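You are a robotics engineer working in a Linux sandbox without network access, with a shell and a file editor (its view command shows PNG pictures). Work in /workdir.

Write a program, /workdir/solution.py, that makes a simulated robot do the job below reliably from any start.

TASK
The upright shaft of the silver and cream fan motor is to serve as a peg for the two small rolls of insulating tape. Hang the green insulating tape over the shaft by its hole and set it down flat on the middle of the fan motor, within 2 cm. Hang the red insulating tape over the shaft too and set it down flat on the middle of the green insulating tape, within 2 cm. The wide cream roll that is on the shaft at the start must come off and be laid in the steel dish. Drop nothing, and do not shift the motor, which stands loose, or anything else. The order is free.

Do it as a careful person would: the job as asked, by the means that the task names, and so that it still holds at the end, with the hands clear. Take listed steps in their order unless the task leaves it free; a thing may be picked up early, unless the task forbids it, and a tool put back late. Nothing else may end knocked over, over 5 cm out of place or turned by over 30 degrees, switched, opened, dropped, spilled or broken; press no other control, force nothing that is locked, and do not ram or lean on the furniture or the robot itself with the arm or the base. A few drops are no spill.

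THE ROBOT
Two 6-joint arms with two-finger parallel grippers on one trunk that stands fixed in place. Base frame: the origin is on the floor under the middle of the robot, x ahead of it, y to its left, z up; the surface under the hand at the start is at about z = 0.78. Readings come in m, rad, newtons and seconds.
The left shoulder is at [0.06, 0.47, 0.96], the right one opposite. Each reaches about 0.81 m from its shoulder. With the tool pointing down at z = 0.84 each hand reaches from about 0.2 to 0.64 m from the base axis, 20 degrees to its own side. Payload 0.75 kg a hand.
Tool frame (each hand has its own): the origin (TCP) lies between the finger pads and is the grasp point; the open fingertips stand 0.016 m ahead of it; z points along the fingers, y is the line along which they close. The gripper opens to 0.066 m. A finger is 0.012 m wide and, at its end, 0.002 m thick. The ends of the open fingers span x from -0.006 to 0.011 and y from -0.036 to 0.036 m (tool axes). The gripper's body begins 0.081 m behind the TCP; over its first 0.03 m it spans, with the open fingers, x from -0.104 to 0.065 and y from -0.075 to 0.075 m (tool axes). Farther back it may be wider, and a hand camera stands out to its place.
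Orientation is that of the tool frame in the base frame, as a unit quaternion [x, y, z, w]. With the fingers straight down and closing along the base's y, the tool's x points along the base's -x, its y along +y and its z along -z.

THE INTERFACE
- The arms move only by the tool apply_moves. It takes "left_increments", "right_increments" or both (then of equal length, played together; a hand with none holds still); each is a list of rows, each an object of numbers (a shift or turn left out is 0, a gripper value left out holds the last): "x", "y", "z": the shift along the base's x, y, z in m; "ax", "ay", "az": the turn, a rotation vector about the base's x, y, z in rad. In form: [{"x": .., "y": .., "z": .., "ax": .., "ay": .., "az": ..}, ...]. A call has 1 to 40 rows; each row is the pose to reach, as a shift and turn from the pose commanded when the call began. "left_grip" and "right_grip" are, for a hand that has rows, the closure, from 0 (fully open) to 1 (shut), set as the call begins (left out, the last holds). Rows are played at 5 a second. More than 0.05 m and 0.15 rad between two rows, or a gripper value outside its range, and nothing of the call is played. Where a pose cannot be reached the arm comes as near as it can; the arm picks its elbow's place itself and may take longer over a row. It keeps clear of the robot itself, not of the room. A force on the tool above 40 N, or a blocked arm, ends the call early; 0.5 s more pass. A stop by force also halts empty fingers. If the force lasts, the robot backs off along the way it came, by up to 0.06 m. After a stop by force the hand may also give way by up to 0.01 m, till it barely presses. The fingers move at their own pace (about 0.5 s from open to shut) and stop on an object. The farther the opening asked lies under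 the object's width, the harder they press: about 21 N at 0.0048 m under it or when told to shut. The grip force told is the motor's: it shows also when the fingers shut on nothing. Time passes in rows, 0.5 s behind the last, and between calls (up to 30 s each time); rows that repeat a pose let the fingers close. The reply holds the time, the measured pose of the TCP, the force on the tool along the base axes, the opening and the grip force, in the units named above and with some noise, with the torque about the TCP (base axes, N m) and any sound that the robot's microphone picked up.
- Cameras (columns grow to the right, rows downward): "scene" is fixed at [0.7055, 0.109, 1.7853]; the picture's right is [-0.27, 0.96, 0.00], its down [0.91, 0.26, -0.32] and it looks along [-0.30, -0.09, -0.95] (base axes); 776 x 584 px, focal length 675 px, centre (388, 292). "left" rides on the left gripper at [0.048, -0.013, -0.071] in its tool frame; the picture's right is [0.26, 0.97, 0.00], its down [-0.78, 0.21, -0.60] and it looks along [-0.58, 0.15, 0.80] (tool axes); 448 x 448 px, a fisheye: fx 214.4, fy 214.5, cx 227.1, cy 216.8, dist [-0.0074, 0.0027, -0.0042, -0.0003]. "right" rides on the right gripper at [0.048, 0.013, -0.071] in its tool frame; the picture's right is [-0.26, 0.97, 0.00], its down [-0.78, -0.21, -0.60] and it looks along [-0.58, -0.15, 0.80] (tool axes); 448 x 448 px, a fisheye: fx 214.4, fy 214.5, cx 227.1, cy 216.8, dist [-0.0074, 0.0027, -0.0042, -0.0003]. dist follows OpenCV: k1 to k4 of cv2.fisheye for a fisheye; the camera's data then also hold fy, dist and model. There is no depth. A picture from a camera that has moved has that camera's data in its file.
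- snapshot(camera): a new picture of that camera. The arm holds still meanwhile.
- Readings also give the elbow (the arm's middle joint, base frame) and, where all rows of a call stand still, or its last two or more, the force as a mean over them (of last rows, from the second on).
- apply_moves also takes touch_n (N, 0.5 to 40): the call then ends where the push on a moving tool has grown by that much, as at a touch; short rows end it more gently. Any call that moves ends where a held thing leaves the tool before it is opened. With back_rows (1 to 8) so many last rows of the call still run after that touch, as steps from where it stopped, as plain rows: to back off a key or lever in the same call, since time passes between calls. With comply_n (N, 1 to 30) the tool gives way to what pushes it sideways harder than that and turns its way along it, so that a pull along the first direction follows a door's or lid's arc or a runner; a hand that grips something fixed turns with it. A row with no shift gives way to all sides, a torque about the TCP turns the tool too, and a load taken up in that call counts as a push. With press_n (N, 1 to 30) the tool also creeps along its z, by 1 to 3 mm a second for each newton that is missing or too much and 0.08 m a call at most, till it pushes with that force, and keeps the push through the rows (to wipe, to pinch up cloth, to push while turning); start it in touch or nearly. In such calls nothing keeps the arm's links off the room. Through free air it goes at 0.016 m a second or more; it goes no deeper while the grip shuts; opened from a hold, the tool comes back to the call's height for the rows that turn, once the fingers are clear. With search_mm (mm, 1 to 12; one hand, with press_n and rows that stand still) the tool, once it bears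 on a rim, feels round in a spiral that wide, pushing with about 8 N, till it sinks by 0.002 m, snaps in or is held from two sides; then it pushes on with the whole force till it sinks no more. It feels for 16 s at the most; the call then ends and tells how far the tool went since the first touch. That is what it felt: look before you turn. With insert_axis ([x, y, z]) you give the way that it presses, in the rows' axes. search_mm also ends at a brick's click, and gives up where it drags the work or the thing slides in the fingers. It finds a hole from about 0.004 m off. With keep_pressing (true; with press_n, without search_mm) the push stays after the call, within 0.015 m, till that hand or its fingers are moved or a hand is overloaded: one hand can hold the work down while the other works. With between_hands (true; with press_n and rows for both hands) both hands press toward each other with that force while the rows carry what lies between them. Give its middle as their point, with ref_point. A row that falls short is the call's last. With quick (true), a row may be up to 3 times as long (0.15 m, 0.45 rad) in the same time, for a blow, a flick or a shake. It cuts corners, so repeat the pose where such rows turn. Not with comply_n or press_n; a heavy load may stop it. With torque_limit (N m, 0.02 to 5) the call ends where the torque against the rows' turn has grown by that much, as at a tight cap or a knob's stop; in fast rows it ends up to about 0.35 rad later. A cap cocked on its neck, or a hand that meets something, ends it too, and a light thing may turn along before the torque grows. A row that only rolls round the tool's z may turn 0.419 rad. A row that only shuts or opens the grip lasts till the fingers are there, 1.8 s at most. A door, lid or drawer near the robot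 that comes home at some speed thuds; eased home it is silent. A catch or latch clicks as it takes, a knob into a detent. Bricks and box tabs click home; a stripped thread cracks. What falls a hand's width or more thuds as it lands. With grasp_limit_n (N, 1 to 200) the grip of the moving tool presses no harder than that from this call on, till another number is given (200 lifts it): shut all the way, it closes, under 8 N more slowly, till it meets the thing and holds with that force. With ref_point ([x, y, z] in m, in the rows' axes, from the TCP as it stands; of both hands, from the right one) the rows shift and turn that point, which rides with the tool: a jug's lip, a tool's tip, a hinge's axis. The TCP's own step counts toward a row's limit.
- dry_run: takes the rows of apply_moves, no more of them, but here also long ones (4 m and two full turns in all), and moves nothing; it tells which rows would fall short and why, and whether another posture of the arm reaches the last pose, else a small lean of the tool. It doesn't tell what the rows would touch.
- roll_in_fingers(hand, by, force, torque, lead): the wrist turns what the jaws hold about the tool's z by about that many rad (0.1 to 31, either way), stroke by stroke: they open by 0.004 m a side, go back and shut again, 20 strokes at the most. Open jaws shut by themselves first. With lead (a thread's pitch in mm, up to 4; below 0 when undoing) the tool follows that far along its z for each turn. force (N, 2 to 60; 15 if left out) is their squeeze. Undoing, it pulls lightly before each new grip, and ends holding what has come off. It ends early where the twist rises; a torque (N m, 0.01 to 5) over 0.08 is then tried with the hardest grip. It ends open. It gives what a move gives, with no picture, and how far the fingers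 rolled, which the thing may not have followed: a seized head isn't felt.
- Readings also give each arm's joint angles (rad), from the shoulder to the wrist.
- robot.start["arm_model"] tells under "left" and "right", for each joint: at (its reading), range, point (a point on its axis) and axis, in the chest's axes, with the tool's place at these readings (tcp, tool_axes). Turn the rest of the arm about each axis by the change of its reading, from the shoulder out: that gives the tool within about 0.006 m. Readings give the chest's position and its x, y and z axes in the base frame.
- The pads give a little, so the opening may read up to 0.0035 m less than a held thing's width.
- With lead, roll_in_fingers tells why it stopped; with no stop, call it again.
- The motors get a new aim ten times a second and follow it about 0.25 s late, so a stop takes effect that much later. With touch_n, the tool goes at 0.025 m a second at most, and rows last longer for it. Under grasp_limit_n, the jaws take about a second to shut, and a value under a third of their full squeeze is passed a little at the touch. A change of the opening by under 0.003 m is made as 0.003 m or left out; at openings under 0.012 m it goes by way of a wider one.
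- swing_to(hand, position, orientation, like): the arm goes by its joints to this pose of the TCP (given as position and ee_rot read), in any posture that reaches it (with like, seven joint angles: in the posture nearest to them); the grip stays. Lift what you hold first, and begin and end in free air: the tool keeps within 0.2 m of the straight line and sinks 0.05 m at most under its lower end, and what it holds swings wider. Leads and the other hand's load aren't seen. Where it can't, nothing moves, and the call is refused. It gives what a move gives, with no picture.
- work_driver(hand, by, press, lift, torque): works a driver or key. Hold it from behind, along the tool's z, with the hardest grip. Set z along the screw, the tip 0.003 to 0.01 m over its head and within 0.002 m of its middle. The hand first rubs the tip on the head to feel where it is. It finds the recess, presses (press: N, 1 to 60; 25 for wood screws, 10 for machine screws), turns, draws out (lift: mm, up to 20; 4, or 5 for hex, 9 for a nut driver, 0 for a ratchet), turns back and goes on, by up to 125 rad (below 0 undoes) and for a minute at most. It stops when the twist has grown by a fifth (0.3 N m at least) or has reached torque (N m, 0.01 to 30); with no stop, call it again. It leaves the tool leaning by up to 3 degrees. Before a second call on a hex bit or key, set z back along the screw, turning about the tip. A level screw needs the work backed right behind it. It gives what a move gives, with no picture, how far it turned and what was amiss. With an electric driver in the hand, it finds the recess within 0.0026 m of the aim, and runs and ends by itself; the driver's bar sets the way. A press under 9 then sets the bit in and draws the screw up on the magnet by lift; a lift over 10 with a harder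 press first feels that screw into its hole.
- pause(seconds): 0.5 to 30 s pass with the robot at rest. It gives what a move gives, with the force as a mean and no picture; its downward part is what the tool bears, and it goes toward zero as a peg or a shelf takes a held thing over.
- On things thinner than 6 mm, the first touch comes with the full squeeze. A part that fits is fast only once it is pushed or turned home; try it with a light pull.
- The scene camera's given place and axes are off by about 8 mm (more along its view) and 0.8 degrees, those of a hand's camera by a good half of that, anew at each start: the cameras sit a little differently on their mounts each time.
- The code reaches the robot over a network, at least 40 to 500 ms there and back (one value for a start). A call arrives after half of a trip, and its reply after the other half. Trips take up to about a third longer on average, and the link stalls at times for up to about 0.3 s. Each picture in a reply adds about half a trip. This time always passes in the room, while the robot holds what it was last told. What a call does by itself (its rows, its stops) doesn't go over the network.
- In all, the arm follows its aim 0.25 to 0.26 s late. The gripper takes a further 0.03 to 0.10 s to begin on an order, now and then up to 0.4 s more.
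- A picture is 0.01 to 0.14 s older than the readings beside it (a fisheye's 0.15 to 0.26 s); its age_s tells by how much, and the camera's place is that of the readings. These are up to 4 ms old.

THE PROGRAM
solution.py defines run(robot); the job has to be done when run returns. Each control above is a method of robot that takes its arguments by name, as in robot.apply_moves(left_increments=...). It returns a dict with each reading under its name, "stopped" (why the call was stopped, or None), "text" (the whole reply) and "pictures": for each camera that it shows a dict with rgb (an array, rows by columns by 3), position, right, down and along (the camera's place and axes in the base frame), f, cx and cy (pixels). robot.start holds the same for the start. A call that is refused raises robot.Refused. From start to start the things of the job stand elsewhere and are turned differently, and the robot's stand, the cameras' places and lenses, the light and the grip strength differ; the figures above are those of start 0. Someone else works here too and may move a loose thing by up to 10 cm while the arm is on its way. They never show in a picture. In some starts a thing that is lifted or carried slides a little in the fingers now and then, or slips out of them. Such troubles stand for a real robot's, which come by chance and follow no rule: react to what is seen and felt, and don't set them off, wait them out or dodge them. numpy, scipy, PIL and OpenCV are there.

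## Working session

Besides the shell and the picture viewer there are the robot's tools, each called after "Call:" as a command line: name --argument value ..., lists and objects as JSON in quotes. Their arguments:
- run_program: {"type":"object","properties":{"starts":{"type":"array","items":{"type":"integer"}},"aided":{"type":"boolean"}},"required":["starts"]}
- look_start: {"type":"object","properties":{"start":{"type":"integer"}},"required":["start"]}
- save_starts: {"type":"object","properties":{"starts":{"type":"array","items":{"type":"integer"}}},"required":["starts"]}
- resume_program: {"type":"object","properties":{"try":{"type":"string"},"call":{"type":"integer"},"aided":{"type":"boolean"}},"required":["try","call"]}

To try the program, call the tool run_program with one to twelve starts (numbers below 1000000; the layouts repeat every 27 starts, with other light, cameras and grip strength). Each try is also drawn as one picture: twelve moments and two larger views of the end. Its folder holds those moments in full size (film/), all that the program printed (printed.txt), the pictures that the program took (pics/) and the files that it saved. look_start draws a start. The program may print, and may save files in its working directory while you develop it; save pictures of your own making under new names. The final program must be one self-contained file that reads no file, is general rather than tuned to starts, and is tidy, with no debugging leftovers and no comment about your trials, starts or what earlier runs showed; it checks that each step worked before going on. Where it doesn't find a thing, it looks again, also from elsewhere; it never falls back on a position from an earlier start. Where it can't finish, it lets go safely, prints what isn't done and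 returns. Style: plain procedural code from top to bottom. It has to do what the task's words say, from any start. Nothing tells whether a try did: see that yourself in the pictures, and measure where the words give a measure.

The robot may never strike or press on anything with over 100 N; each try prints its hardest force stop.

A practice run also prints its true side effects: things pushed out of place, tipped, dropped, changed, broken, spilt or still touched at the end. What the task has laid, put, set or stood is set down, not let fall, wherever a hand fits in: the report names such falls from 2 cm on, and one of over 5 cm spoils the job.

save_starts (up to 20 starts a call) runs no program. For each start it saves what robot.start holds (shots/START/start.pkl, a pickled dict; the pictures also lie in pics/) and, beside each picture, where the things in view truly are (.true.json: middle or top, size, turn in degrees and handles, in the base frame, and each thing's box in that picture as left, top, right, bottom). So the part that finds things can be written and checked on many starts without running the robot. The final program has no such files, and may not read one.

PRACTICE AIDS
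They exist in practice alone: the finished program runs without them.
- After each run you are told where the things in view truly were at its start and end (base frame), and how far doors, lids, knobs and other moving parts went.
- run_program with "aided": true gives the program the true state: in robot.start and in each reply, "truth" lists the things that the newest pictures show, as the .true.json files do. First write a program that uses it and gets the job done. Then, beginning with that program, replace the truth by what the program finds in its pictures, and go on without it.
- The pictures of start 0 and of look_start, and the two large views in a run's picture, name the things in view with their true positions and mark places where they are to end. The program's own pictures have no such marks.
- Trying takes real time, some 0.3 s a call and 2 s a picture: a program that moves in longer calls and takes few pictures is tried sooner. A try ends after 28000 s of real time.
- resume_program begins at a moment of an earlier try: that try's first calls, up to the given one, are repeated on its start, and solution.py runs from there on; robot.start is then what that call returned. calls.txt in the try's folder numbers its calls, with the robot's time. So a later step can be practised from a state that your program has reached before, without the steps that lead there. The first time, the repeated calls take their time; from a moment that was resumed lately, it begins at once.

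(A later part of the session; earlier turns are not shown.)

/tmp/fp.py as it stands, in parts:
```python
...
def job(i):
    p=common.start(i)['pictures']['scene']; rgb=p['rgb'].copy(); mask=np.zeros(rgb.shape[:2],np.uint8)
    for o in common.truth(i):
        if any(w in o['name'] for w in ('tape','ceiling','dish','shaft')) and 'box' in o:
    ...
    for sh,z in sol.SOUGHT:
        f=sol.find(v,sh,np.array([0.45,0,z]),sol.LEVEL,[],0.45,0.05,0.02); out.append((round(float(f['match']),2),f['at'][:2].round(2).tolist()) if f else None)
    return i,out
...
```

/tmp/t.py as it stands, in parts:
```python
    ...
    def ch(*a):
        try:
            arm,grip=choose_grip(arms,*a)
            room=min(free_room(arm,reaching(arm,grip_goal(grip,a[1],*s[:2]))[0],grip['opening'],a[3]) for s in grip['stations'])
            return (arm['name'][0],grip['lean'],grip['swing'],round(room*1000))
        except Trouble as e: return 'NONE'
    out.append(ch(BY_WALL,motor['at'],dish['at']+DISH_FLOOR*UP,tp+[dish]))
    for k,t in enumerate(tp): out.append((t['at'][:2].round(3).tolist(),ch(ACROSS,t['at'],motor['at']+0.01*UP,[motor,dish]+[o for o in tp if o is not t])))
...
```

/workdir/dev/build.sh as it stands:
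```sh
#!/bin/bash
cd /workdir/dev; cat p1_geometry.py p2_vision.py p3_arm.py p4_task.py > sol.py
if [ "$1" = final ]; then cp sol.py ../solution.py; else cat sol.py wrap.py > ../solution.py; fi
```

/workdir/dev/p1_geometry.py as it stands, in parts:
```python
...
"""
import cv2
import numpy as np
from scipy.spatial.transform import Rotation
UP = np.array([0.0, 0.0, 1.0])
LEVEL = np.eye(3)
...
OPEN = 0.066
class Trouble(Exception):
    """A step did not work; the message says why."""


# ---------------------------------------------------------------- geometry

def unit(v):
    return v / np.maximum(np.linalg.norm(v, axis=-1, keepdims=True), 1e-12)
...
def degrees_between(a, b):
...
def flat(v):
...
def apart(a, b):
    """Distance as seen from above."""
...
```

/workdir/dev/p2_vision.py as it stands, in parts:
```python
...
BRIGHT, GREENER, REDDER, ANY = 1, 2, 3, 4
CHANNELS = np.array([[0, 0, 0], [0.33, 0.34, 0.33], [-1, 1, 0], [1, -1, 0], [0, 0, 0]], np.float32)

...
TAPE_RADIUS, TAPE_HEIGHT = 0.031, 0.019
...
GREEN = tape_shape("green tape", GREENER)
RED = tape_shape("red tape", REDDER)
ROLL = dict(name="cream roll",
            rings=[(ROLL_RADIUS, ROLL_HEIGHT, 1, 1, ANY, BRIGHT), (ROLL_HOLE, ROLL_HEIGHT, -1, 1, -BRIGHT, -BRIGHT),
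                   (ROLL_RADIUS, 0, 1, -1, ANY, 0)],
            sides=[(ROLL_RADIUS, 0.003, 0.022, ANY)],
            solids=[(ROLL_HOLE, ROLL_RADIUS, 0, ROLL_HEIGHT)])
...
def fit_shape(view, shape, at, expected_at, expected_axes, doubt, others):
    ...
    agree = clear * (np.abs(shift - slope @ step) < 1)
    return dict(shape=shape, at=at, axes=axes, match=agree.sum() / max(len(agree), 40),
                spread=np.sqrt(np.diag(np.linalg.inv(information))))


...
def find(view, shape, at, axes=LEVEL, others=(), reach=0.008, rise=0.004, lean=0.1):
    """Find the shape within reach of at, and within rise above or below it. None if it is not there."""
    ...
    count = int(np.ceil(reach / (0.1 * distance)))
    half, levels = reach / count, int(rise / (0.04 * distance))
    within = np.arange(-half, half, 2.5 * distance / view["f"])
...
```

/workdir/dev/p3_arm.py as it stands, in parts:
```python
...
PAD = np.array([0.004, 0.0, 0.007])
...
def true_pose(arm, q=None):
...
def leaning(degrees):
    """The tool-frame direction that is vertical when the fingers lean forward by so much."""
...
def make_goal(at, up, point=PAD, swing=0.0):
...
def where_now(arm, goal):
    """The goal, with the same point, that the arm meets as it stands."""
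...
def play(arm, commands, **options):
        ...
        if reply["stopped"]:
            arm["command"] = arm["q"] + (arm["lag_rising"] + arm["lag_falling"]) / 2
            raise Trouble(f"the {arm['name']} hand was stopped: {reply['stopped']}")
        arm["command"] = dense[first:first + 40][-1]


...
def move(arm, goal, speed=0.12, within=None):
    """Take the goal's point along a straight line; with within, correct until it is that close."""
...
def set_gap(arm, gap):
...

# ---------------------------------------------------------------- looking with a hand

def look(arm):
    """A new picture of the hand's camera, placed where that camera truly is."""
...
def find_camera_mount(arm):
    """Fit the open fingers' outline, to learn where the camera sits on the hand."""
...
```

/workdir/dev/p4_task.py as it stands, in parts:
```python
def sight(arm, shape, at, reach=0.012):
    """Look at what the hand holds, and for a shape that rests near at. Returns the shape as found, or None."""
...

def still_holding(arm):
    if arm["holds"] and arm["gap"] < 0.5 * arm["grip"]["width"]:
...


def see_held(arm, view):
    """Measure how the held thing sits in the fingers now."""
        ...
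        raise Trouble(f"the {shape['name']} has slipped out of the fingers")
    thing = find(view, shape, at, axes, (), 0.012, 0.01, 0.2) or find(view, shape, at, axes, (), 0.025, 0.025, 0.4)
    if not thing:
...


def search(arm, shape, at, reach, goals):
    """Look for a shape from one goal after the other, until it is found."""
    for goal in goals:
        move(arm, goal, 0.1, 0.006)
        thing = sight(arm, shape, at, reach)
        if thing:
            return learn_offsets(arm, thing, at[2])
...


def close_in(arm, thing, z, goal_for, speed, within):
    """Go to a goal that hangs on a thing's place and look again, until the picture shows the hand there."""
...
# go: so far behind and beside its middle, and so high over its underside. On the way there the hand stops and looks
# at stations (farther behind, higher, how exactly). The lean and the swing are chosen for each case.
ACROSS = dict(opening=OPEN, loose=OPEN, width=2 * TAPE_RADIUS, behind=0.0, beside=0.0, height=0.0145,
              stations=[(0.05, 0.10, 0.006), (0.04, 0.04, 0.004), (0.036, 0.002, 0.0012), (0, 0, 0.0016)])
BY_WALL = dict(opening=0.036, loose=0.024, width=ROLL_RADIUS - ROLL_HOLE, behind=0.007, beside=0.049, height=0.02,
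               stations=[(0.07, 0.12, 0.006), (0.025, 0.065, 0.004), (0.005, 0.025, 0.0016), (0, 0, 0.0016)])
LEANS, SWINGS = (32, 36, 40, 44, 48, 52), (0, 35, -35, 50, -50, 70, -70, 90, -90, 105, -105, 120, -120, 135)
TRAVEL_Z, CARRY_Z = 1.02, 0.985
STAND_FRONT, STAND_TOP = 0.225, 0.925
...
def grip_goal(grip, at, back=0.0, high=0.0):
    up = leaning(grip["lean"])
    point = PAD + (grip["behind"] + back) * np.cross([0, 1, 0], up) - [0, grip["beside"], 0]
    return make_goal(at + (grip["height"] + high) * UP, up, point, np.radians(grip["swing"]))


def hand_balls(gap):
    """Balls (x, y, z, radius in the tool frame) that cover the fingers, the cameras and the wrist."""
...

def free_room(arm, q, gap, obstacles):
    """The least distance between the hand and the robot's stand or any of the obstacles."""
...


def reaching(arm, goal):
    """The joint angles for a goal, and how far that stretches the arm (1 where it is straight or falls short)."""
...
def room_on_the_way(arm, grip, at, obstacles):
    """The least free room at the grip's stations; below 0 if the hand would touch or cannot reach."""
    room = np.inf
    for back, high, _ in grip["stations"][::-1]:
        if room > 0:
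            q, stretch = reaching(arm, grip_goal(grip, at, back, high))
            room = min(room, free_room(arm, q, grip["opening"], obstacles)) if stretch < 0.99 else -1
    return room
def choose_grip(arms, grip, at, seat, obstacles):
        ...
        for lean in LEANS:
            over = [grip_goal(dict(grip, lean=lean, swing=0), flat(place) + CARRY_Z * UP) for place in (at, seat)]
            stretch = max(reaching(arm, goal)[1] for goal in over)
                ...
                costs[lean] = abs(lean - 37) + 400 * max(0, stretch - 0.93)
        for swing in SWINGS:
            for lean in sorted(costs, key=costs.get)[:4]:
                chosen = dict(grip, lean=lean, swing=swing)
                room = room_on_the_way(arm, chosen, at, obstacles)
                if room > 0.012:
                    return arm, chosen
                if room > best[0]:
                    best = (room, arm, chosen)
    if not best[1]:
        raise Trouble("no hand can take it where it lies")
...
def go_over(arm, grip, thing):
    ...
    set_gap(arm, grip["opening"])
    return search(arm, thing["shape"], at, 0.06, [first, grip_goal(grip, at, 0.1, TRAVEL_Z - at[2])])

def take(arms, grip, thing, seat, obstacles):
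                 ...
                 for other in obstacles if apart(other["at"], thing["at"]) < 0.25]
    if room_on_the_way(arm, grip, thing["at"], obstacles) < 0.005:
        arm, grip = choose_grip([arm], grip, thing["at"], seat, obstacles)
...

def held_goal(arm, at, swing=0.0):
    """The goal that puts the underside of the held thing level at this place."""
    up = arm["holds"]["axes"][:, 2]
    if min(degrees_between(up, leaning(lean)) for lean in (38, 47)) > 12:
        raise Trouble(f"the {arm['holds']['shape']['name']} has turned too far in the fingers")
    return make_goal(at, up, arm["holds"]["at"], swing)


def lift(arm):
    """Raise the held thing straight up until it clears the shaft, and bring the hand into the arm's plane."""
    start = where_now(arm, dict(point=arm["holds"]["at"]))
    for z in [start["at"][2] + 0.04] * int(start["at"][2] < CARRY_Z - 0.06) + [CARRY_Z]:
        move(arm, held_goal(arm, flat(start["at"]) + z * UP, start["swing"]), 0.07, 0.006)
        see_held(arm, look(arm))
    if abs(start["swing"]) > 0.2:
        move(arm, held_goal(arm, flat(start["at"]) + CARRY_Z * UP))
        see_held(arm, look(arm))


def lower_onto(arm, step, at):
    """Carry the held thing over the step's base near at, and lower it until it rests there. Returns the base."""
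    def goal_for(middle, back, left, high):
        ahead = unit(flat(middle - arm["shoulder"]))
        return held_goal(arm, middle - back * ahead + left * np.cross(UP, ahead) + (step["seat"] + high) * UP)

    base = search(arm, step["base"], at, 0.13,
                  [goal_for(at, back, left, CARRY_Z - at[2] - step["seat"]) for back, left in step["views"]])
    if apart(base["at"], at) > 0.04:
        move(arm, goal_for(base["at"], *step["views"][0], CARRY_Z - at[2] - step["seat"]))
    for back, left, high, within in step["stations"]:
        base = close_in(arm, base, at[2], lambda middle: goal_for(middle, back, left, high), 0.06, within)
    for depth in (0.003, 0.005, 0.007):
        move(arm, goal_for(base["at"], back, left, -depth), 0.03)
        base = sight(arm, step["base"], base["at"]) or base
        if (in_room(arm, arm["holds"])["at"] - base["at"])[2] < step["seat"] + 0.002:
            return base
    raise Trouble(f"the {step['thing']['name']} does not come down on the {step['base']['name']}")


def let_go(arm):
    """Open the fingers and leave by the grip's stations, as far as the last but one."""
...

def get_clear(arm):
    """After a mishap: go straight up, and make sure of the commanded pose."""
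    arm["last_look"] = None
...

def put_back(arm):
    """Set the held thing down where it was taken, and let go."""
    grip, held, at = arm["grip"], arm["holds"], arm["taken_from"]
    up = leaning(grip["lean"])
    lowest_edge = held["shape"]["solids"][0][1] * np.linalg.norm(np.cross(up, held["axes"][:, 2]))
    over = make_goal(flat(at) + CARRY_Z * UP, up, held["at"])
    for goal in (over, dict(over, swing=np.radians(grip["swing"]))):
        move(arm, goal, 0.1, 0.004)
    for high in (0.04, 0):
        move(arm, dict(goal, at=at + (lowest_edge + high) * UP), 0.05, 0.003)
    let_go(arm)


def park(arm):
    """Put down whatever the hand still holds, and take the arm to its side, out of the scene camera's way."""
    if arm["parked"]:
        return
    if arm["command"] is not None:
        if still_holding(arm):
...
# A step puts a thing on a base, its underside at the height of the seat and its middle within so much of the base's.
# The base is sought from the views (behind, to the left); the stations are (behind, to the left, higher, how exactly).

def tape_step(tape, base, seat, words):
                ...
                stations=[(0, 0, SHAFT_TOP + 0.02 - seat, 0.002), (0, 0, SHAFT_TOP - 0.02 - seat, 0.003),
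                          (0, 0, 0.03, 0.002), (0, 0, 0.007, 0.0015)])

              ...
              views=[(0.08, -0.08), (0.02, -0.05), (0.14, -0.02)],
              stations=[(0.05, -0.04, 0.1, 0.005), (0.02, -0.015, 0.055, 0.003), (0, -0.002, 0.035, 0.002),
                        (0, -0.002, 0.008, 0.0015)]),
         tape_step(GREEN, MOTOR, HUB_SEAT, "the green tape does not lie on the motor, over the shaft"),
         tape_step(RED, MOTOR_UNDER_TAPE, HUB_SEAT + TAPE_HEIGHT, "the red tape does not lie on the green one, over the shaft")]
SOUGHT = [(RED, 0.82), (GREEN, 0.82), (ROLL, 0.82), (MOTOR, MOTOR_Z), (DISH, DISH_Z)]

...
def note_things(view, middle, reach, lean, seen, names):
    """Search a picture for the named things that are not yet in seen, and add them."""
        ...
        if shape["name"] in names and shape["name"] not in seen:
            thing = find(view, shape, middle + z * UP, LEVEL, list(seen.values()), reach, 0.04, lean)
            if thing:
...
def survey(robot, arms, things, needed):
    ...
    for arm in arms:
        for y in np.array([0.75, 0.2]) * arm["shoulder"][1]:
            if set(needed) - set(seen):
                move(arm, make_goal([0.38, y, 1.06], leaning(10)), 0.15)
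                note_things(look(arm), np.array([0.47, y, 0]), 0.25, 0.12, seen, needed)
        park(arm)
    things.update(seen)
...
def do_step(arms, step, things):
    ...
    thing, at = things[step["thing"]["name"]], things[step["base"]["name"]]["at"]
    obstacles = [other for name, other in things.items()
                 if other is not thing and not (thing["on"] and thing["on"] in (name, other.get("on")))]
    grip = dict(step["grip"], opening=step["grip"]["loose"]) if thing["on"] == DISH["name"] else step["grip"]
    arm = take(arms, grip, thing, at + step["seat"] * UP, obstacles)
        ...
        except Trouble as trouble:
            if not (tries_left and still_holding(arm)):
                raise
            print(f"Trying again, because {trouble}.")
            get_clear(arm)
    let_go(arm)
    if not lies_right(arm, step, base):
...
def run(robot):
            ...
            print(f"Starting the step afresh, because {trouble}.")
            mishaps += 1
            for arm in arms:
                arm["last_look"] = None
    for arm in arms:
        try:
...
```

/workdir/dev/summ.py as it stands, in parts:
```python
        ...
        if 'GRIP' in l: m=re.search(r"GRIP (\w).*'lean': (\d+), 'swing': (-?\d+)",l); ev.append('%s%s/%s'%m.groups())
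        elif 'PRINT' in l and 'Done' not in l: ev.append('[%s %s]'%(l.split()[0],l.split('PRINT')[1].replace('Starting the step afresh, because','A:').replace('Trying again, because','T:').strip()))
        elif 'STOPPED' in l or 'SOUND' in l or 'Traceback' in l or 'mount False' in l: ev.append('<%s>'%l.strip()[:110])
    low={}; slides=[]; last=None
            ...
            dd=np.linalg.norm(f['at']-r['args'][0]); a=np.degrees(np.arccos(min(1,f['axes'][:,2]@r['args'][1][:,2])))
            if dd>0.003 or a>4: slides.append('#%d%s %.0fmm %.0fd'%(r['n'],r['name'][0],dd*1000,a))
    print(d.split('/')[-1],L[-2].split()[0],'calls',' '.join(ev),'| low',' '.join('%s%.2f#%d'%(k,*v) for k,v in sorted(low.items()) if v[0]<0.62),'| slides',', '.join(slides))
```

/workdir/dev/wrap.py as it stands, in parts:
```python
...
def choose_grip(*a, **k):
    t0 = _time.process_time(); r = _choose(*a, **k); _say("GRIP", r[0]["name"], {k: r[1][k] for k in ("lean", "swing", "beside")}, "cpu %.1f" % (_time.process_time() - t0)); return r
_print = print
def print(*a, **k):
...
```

View /tmp/a.png

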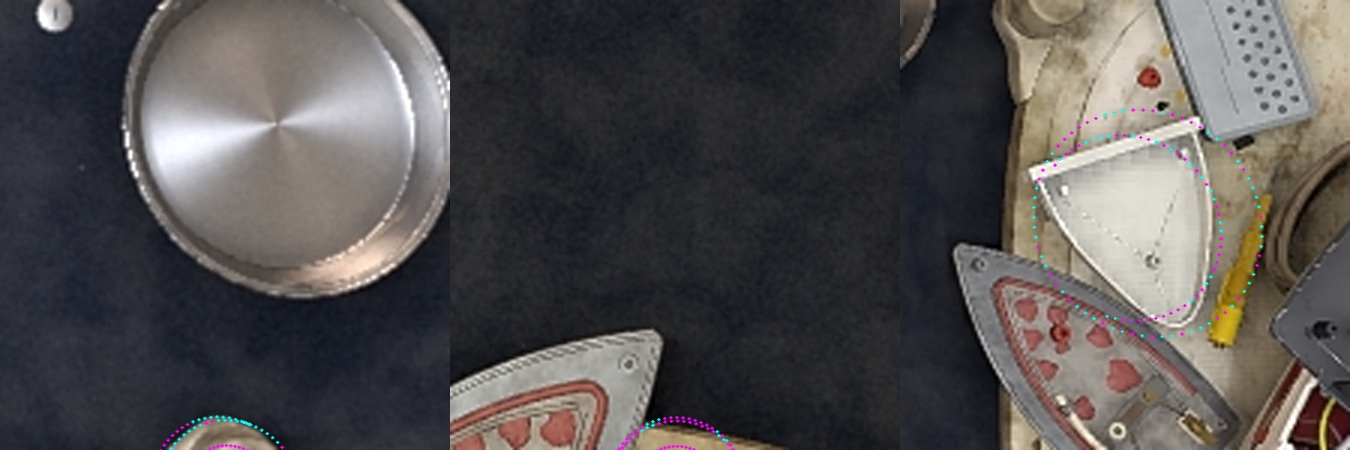

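```bash
cd /workdir/dev; python - <<'E'
def sub(s,a,b):
    assert s.count(a)==1,(s.count(a),a); return s.replace(a,b)
s=open('p2_vision.py').read()
s=sub(s,"[-1, 1, 0], [1, -1, 0], [0, 0, 0]]","[-1, 1, 0], [0.5, -0.5, 0], [0, 0, 0]]")
s=sub(s,'''    return dict(shape=shape, at=at, axes=axes, match=agree.sum() / max(len(agree), 40),
''','''    wanted = max(len(agree), 40, 0 if "dist" in view else 0.8 * len(inside))
    return dict(shape=shape, at=at, axes=axes, match=agree.sum() / wanted,
''')
s=sub(s,"half, levels = reach / count, int(rise / (0.04 * distance))",'half, levels = reach / count, int(rise / (0.04 * distance)) if distance < 0.6 else 0')
open('p2_vision.py','w').write(s)

s=open('p3_arm.py').read()
s=sub(s,'''            arm["command"] = arm["q"] + (arm["lag_rising"] + arm["lag_falling"]) / 2
            raise Trouble(f"the {arm['name']} hand was stopped: {reply['stopped']}")''','''            arm["command"] = arm["q"]
            raise Trouble(f"the arm was {reply['stopped']}")''')
open('p3_arm.py','w').write(s)

s=open('p4_task.py').read()
s=sub(s,s[:s.index("def still_holding")],'''def sight(arm, shape, at, reaches=(0.012,)):
    """Look at what the hand holds, and for a shape that rests near at. Returns the shape as found, or None."""
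    view = look(arm)
    others = [see_held(arm, view)] if arm["holds"] else []
    rise, lean = (0.04, 0.12) if arm["last_look"] is None else (0.006, 0.02)
    for reach in reaches:
        thing = find(view, shape, at, LEVEL, others, reach, rise, lean)
        if thing:
            return thing


''')
s=sub(s,'''def search(arm, shape, at, reach, goals):
    """Look for a shape from one goal after the other, until it is found."""
    for goal in goals:
        move(arm, goal, 0.1, 0.006)
        thing = sight(arm, shape, at, reach)
''','''def search(arm, shape, at, reaches, goals):
    """Look for a shape from one goal after the other, until it is found. The joint offsets are learnt anew from it."""
    arm["last_look"] = None
    for goal in goals:
        move(arm, goal, 0.1, 0.006)
        thing = sight(arm, shape, at, reaches)
''')
s=sub(s,"0.012, 0.01, 0.2) or find","0.012, 0.012, 0.2) or find")
# grips on both sides
s=sub(s,'''ACROSS = dict(opening=OPEN, loose=OPEN, width=2 * TAPE_RADIUS, behind=0.0, beside=0.0, height=0.0145,''','''ACROSS = dict(opening=OPEN, loose=OPEN, width=2 * TAPE_RADIUS, behind=0.0, beside=0.0, height=0.0145, sides=[1],''')
s=sub(s,'''behind=0.007, beside=0.049, height=0.02,
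''','''behind=0.007, beside=0.049, height=0.02, sides=[1, -1],
''')
s=sub(s,'''- [0, grip["beside"], 0]''','''- [0, grip["side"] * grip["beside"], 0]''')
s=sub(s,"The lean and the swing are chosen for each case.","The side, the lean and the swing are chosen for each case.")
a=s.index("def free_room"); b=s.index("def reaching")
s=s[:a]+'''def free_room(arm, q, gap, posts):
    """The least distance between the hand and the robot's stand or any of the posts (place of the top, radius)."""
    place, axes = true_pose(arm, q)
    balls = hand_balls(gap)
    centres = place + balls[:, :3] @ axes.T
    beyond = [(centres[:, 0] - STAND_FRONT, centres[:, 2] - STAND_TOP)]
    beyond += [(np.linalg.norm(flat(centres - top), axis=1) - radius, centres[:, 2] - top[2]) for top, radius in posts]
    return np.min(np.linalg.norm(np.maximum(beyond, 0), axis=1) - balls[:, 3])


'''+s[b:]
s=sub(s,'''    room = np.inf
    for back, high, _ in grip["stations"][::-1]:''','''    posts = [(other["at"] + top * UP, radius) for other in obstacles for _, radius, _, top in other["shape"]["solids"]]
    posts = [(top, radius) for top, radius in posts if apart(top, at) > radius or top[2] > at[2] + 0.04]
    room = np.inf
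    for back, high, _ in grip["stations"][::-1]:''')
s=sub(s,'''    """The least free room at the grip's stations; below 0 if the hand would touch or cannot reach."""''','''    """The least free room at the grip's stations (what the thing lies on is no obstacle); below 0 if out of reach."""''')
s=sub(s,'grip["opening"], obstacles)) if','grip["opening"], posts)) if')
s=sub(s,'''grip_goal(dict(grip, lean=lean, swing=0), flat''','''grip_goal(dict(grip, side=1, lean=lean, swing=0), flat''')
s=sub(s,'''        for swing in SWINGS:
            for lean in sorted(costs, key=costs.get)[:4]:
                chosen = dict(grip, lean=lean, swing=swing)
                room = room_on_the_way(arm, chosen, at, obstacles)
                if room > 0.012:
                    return arm, chosen
                if room > best[0]:
                    best = (room, arm, chosen)
''','''        for swing, side, lean in product(SWINGS, grip["sides"], sorted(costs, key=costs.get)[:4]):
            chosen = dict(grip, side=side, lean=lean, swing=swing)
            room = room_on_the_way(arm, chosen, at, obstacles)
            if room > grip["room"]:
                return arm, chosen
            if room > best[0]:
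                best = (room, arm, chosen)
''')
s=sub(s,"height=0.0145, sides=[1],","height=0.0145, sides=[1], room=0.012,")
s=sub(s,"height=0.02, sides=[1, -1],","height=0.02, sides=[1, -1], room=0.007,")
s=sub(s,'''thing["at"], obstacles) < 0.005:''','''thing["at"], obstacles) < 0.4 * grip["room"]:''')
s=sub(s,"at, 0.06, [first,","at, [0.05], [first,")
a=s.index("def held_goal"); b=s.index("def let_go")
s=s[:a]+'''def held_goal(arm, at, swing=0.0):
    """The goal that puts the underside of the held thing level at this place."""
    up = arm["holds"]["axes"][:, 2]
    if min(degrees_between(up, leaning(lean)) for lean in (40, 47)) > 12:
        raise Unsteady(f"the {arm['holds']['shape']['name']} has turned too far in the fingers")
    return make_goal(at, up, arm["holds"]["at"], swing)


def lift(arm):
    """Raise the held thing straight up until it clears the shaft, and bring the hand into the arm's plane."""
    start = where_now(arm, dict(point=arm["holds"]["at"]))
    for z in [start["at"][2] + 0.04] * int(start["at"][2] < CARRY_Z - 0.06) + [CARRY_Z]:
        move(arm, held_goal(arm, flat(start["at"]) + z * UP, start["swing"]), 0.07, 0.006)
        see_held(arm, look(arm))
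        if (PAD - arm["holds"]["at"]) @ arm["holds"]["axes"][:, 2] > arm["grip"]["height"] + 0.009:
            raise Unsteady(f"the {arm['holds']['shape']['name']} has slid to the fingertips")
    if abs(start["swing"]) > 0.2:
        move(arm, held_goal(arm, flat(start["at"]) + CARRY_Z * UP))
        see_held(arm, look(arm))


def lower_onto(arm, step, at):
    """Carry the held thing over the step's base near at, and lower it until it rests there. Returns the base."""
    def goal_for(middle, back, aside, high):
        ahead = unit(flat(middle - arm["shoulder"]))
        left = arm["grip"]["side"] * aside
        return held_goal(arm, middle - back * ahead + left * np.cross(UP, ahead) + (step["seat"] + high) * UP)

    carried = CARRY_Z - at[2] - step["seat"]
    base = search(arm, step["base"], at, [0.04, 0.13], [goal_for(at, *view, carried) for view in step["views"]])
    if apart(base["at"], at) > 0.04:
        base = search(arm, step["base"], base["at"], [0.04], [goal_for(base["at"], *view, carried) for view in step["views"]])
    for back, aside, high, within in step["stations"]:
        base = close_in(arm, base, at[2], lambda middle: goal_for(middle, back, aside, high), 0.06, within)
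    for high in (0.007, -0.002, -0.004, -0.007):
        move(arm, goal_for(base["at"], back, aside, high), 0.03, 0.0015 if high > 0 else None)
        if (see_held(arm, look(arm))["at"] - base["at"])[2] < step["seat"] + 0.0025:
            return base
    raise Trouble(f"the {step['thing']['name']} does not come down on the {step['base']['name']}")


'''+s[b:]
a=s.index("def get_clear"); b=s.index("def park(")
s=s[:a]+'''def put_back(arm):
    """Set the held thing down where it was taken, and let go."""
    grip, held, at = arm["grip"], arm["holds"], arm["taken_from"]
    up = leaning(grip["lean"])
    lowest_edge = held["shape"]["solids"][0][1] * np.linalg.norm(np.cross(up, held["axes"][:, 2]))
    down = make_goal(at + lowest_edge * UP, up, held["at"], np.radians(grip["swing"]))
    here = where_now(arm, down)
    if apart(here["at"], at) > 0.02 or abs(here["swing"] - down["swing"]) > 0.2:
        rise(arm, TRAVEL_Z)
        move(arm, dict(down, at=flat(at) + (CARRY_Z + lowest_edge) * UP), 0.1, 0.004)
    move(arm, down, 0.05, 0.004)
    let_go(arm)


'''+s[b:]
s=sub(s,'''            get_clear(arm)
            put_back(arm)''','''            put_back(arm)''')
s=sub(s,'''                          (0, 0, 0.03, 0.002), (0, 0, 0.007, 0.0015)])''','''                          (0, 0, 0.03, 0.0015)])''')
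s=sub(s,'''(0, -0.002, 0.035, 0.002),
                        (0, -0.002, 0.008, 0.0015)]),''','''(0, -0.002, 0.037, 0.0015)]),''')
s=sub(s,"(behind, to the left); the stations are (behind, to the left, higher, how exactly)","(behind, aside); the stations are (behind, aside, higher, how exactly)")
s=sub(s,"[(RED, 0.82), (GREEN, 0.82), (ROLL, 0.82),","[(RED, 0.83), (GREEN, 0.83), (ROLL, 0.83),")
s=sub(s,"reach, 0.04, lean)","reach, 0.06, lean)")
s=sub(s,'''    obstacles = [other for name, other in things.items()
                 if other is not thing and not (thing["on"] and thing["on"] in (name, other.get("on")))]
''','''    obstacles = [other for other in things.values() if other is not thing]
''')
s=sub(s,'''            if not (tries_left and still_holding(arm)):
                raise
            print(f"Trying again, because {trouble}.")
            get_clear(arm)
''','''            if isinstance(trouble, Unsteady) or not tries_left or not still_holding(arm):
                raise
            print(f"Trying again, because {trouble}.")
''')
s=sub(s,'''            mishaps += 1
            for arm in arms:
                arm["last_look"] = None
''','''            mishaps += 1
''')
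s=sub(s,'''        park(arm)
        find_camera_mount(arm)
''','''        park(arm)
        if not find_camera_mount(arm):
            move(arm, lookout_goal(arm, 0.75), 0.15)
            find_camera_mount(arm)
''')
s=sub(s,'''        for y in np.array([0.75, 0.2]) * arm["shoulder"][1]:
            if set(needed) - set(seen):
                move(arm, make_goal([0.38, y, 1.06], leaning(10)), 0.15)
                note_things(look(arm), np.array([0.47, y, 0]), 0.25, 0.12, seen, needed)
''','''        for goal in (lookout_goal(arm, 0.75), lookout_goal(arm, 0.2)):
            if set(needed) - set(seen):
                set_gap(arm, OPEN)
                move(arm, goal, 0.15)
                note_things(look(arm), flat(goal["at"]) + [0.07, 0, 0], 0.25, 0.12, seen, needed)
''')
open('p4_task.py','w').write(s)

s=open('p3_arm.py').read()
s=sub(s,'''# ---------------------------------------------------------------- looking with a hand
''','''def lookout_goal(arm, outward):
    """High over the bench, that fraction of the way from its middle to the arm's side."""
    return make_goal([0.38, outward * arm["shoulder"][1], 1.06], leaning(10))


# ---------------------------------------------------------------- looking with a hand
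''')
open('p3_arm.py','w').write(s)
s=open('p1_geometry.py').read()
s=sub(s,'''import cv2
''','''from itertools import product

import cv2
''')
s=sub(s,'''    """A step did not work; the message says why."""
''','''    """A step did not work; the message says why."""


class Unsteady(Trouble):
    """The held thing has to be set down and gripped anew."""
''')
open('p1_geometry.py','w').write(s)
s=open('wrap.py').read()
s=s.replace('("lean", "swing", "beside")','("lean", "swing", "side")')
open('wrap.py','w').write(s)
E
./build.sh; sed -i "s/room=min(free_room.*/room=room_on_the_way(arm,grip,a[1],a[3])/; s/,tp+\[dish\]))/,tp+[dish,motor]))/; s/grip\['swing'\],round/grip['swing'],grip['side'],round/" /tmp/t.py; python /tmp/t.py | cut -c1-150 | head -14; sed -i 's/0.45,0.05,0.02/0.45,0.06,0.02/' /tmp/fp.py; OMP_NUM_THREADS=1 python /tmp/fp.py | cut -c1-140
```

```text
0 [0.45 0.05] [('l', 40, 0, 1, 8), ([0.425, -0.264], ('r', 40, 0, 1, 24)), ([0.5, -0.122], ('r', 40, 0, 1, 17))] 0.4
1 [0.45 0.05] [('l', 40, 0, 1, 8), ([0.309, -0.15], ('r', 40, 70, 1, 19)), ([0.504, -0.106], ('r', 40, 0, 1, 34))] 0.6
2 [0.45 0.05] [('l', 40, 0, 1, 8), ([0.312, -0.182], ('r', 40, 70, 1, 13)), ([0.498, -0.158], ('r', 40, 0, 1, 39))] 0.6
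3 [0.45 0.05] [('l', 40, 0, 1, 8), ([0.368, -0.218], ('r', 40, 35, 1, 15)), ([0.471, -0.124], ('r', 36, 0, 1, 16))] 0.5
4 [0.4  0.05] [('l', 40, 0, 1, 8), ([0.365, -0.246], ('r', 32, 35, 1, 15)), ([0.453, -0.088], ('r', 36, 0, 1, 18))] 0.5
5 [0.5  0.05] [('l', 40, 0, 1, 8), ([0.426, -0.237], ('r', 44, 0, 1, 17)), ([0.543, -0.088], ('r', 48, 0, 1, 12))] 0.5
6 [0.45 0.1 ] [('l', 40, 0, 1, 8), ([0.328, -0.064], ('r', 48, 50, 1, 21)), ([0.495, -0.043], ('r', 48, 0, 1, 30))] 0.7
7 [0.45 0.1 ] [('l', 40, 0, 1, 8), ([0.347, -0.116], ('r', 40, 35, 1, 13)), ([0.497, -0.082], ('r', 48, 0, 1, 12))] 0.6
8 [0.45 0.05] [('l', 40, 0, 1, 8), ([0.375, -0.136], ('r', 36, 0, 1, 12)), ([0.485, -0.079], ('r', 40, 35, 1, 17))] 0.5
9 [0.45 0.05] [('l', 40, 0, 1, 8), ([0.341, -0.175], ('r', 40, 50, 1, 13)), ([0.505, -0.095], ('r', 40, 0, 1, 19))] 0.6
10 [0.45 0.  ] [('l', 40, 0, 1, 8), ([0.384, -0.31], ('r', 32, 0, 1, 12)), ([0.486, -0.134], ('r', 40, 0, 1, 12))] 0.6
11 [0.45 0.05] [('l', 40, 0, 1, 8), ([0.375, -0.148], ('r', 40, 35, 1, 33)), ([0.489, -0.091], ('r', 36, 0, 1, 15))] 0.5
12 [0.4  0.05] [('l', 40, 0, 1, 8), ([0.265, -0.228], ('r', 44, 120, 1, 13)), ([0.422, -0.159], ('r', 36, 0, 1, 22))] 0.9
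13 [0.45 0.1 ] [('l', 40, 0, 1, 8), ([0.326, -0.185], ('r', 48, 70, 1, 20)), ([0.503, -0.067], ('r', 48, 0, 1, 30))] 0.8
dict_keys(['name', 'centre', 'size', 'yaw', 'tilt', 'foot_top_z', 'box'])
(0, [(0.11, [0.53, -0.14]), (0.2, [0.78, 0.1]), (0.18, [0.81, 0.1]), (0.42, [0.77, 0.1]), (0.18, [0.23, 0.02])])
(2, [(0.11, [0.24, -0.42]), (0.11, [0.24, -0.42]), (0.16, [0.53, 0.05]), (0.27, [0.44, 0.08]), (0.31, [0.22, -0.36])])
(4, [None, (0.12, [0.46, -0.13]), (0.25, [0.08, -0.29]), (0.29, [0.68, 0.08]), (0.86, [0.56, 0.32])])
(6, [(0.14, [0.75, 0.33]), (0.1, [0.03, -0.15]), (0.19, [0.34, 0.25]), (0.22, [0.71, 0.15]), (0.31, [0.22, 0.17])])
(8, [(0.13, [0.84, -0.28]), (0.1, [0.52, -0.02]), (0.24, [0.36, -0.21]), (0.27, [0.55, -0.02]), (0.27, [0.25, 0.06])])
(10, [(0.2, [0.79, -0.07]), (0.2, [0.8, -0.34]), (0.28, [0.37, -0.2]), (0.35, [0.86, 0.43]), (0.48, [0.82, -0.03])])
(12, [(0.27, [0.82, -0.21]), (0.18, [0.84, -0.25]), (0.29, [0.56, 0.34]), (0.38, [0.75, 0.12]), (0.86, [0.59, 0.34])])
(14, [None, None, (0.23, [0.42, 0.08]), (0.51, [0.49, -0.04]), (0.29, [0.75, 0.24])])
(16, [(0.25, [0.92, -0.21]), (0.32, [0.79, 0.07]), (0.25, [0.45, 0.12]), (0.28, [0.35, 0.16]), (0.47, [0.88, 0.15])])
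(18, [(0.21, [0.89, -0.17]), (0.26, [0.82, 0.1]), (0.19, [0.74, 0.05]), (0.39, [0.81, 0.16]), (0.34, [0.84, 0.05])])
(20, [(0.15, [0.84, 0.21]), (0.12, [0.23, -0.41]), (0.57, [0.64, 0.37]), (0.3, [0.66, 0.36]), (0.93, [0.65, 0.37])])
(22, [(0.18, [0.86, -0.15]), (0.25, [0.76, 0.15]), (0.24, [0.21, 0.13]), (0.39, [0.79, 0.2]), (0.48, [0.84, 0.09])])
(24, [(0.22, [0.83, -0.2]), (0.17, [0.84, -0.24]), (0.19, [0.28, -0.3]), (0.4, [0.76, 0.12]), (0.87, [0.55, 0.36])])
(26, [(0.14, [0.82, 0.17]), (0.12, [0.13, -0.32]), (0.52, [0.64, 0.34]), (0.37, [0.85, 0.13]), (0.88, [0.65, 0.33])])
```

```bash
cd /workdir/dev; sed -i 's/sides=\[1, -1\], room=0.007/sides=[1, -1], room=0.003/' p4_task.py; ./build.sh; python /tmp/t.py | cut -c1-50 | head -2; sed -i "s/m=re.search(r\"GRIP (\\\\w).*'lean': (\\\\d+), 'swing': (-?\\\\d+)\",l); ev.append('%s%s\/%s'%m.groups())/m=re.search(r\"GRIP (\\\\w).*'lean': (\\\\d+), 'swing': (-?\\\\d+)\",l); ev.append('%s%s\/%s'%m.groups()+('m' if \"'side': -1\" in l else ''))/" summ.py; grep -n GRIP summ.py; sed -i "s/elif 'STOPPED' in l or 'SOUND'/elif 'SOUND'/; s/\.strip()))$/.strip()[:70]))/; s/if dd>0.003 or a>4:/if dd>0.007 or a>5:/" summ.py
```

```text
0 [0.45 0.05] [('l', 36, 0, 1, 7), ([0.425, -0.264
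1 [0.45 0.05] [('l', 36, 0, 1, 7), ([0.309, -0.15]
9:        if 'GRIP' in l: m=re.search(r"GRIP (\w).*'lean': (\d+), 'swing': (-?\d+)",l); ev.append('%s%s/%s'%m.groups()+('m' if "'side': -1" in l else ''))
```

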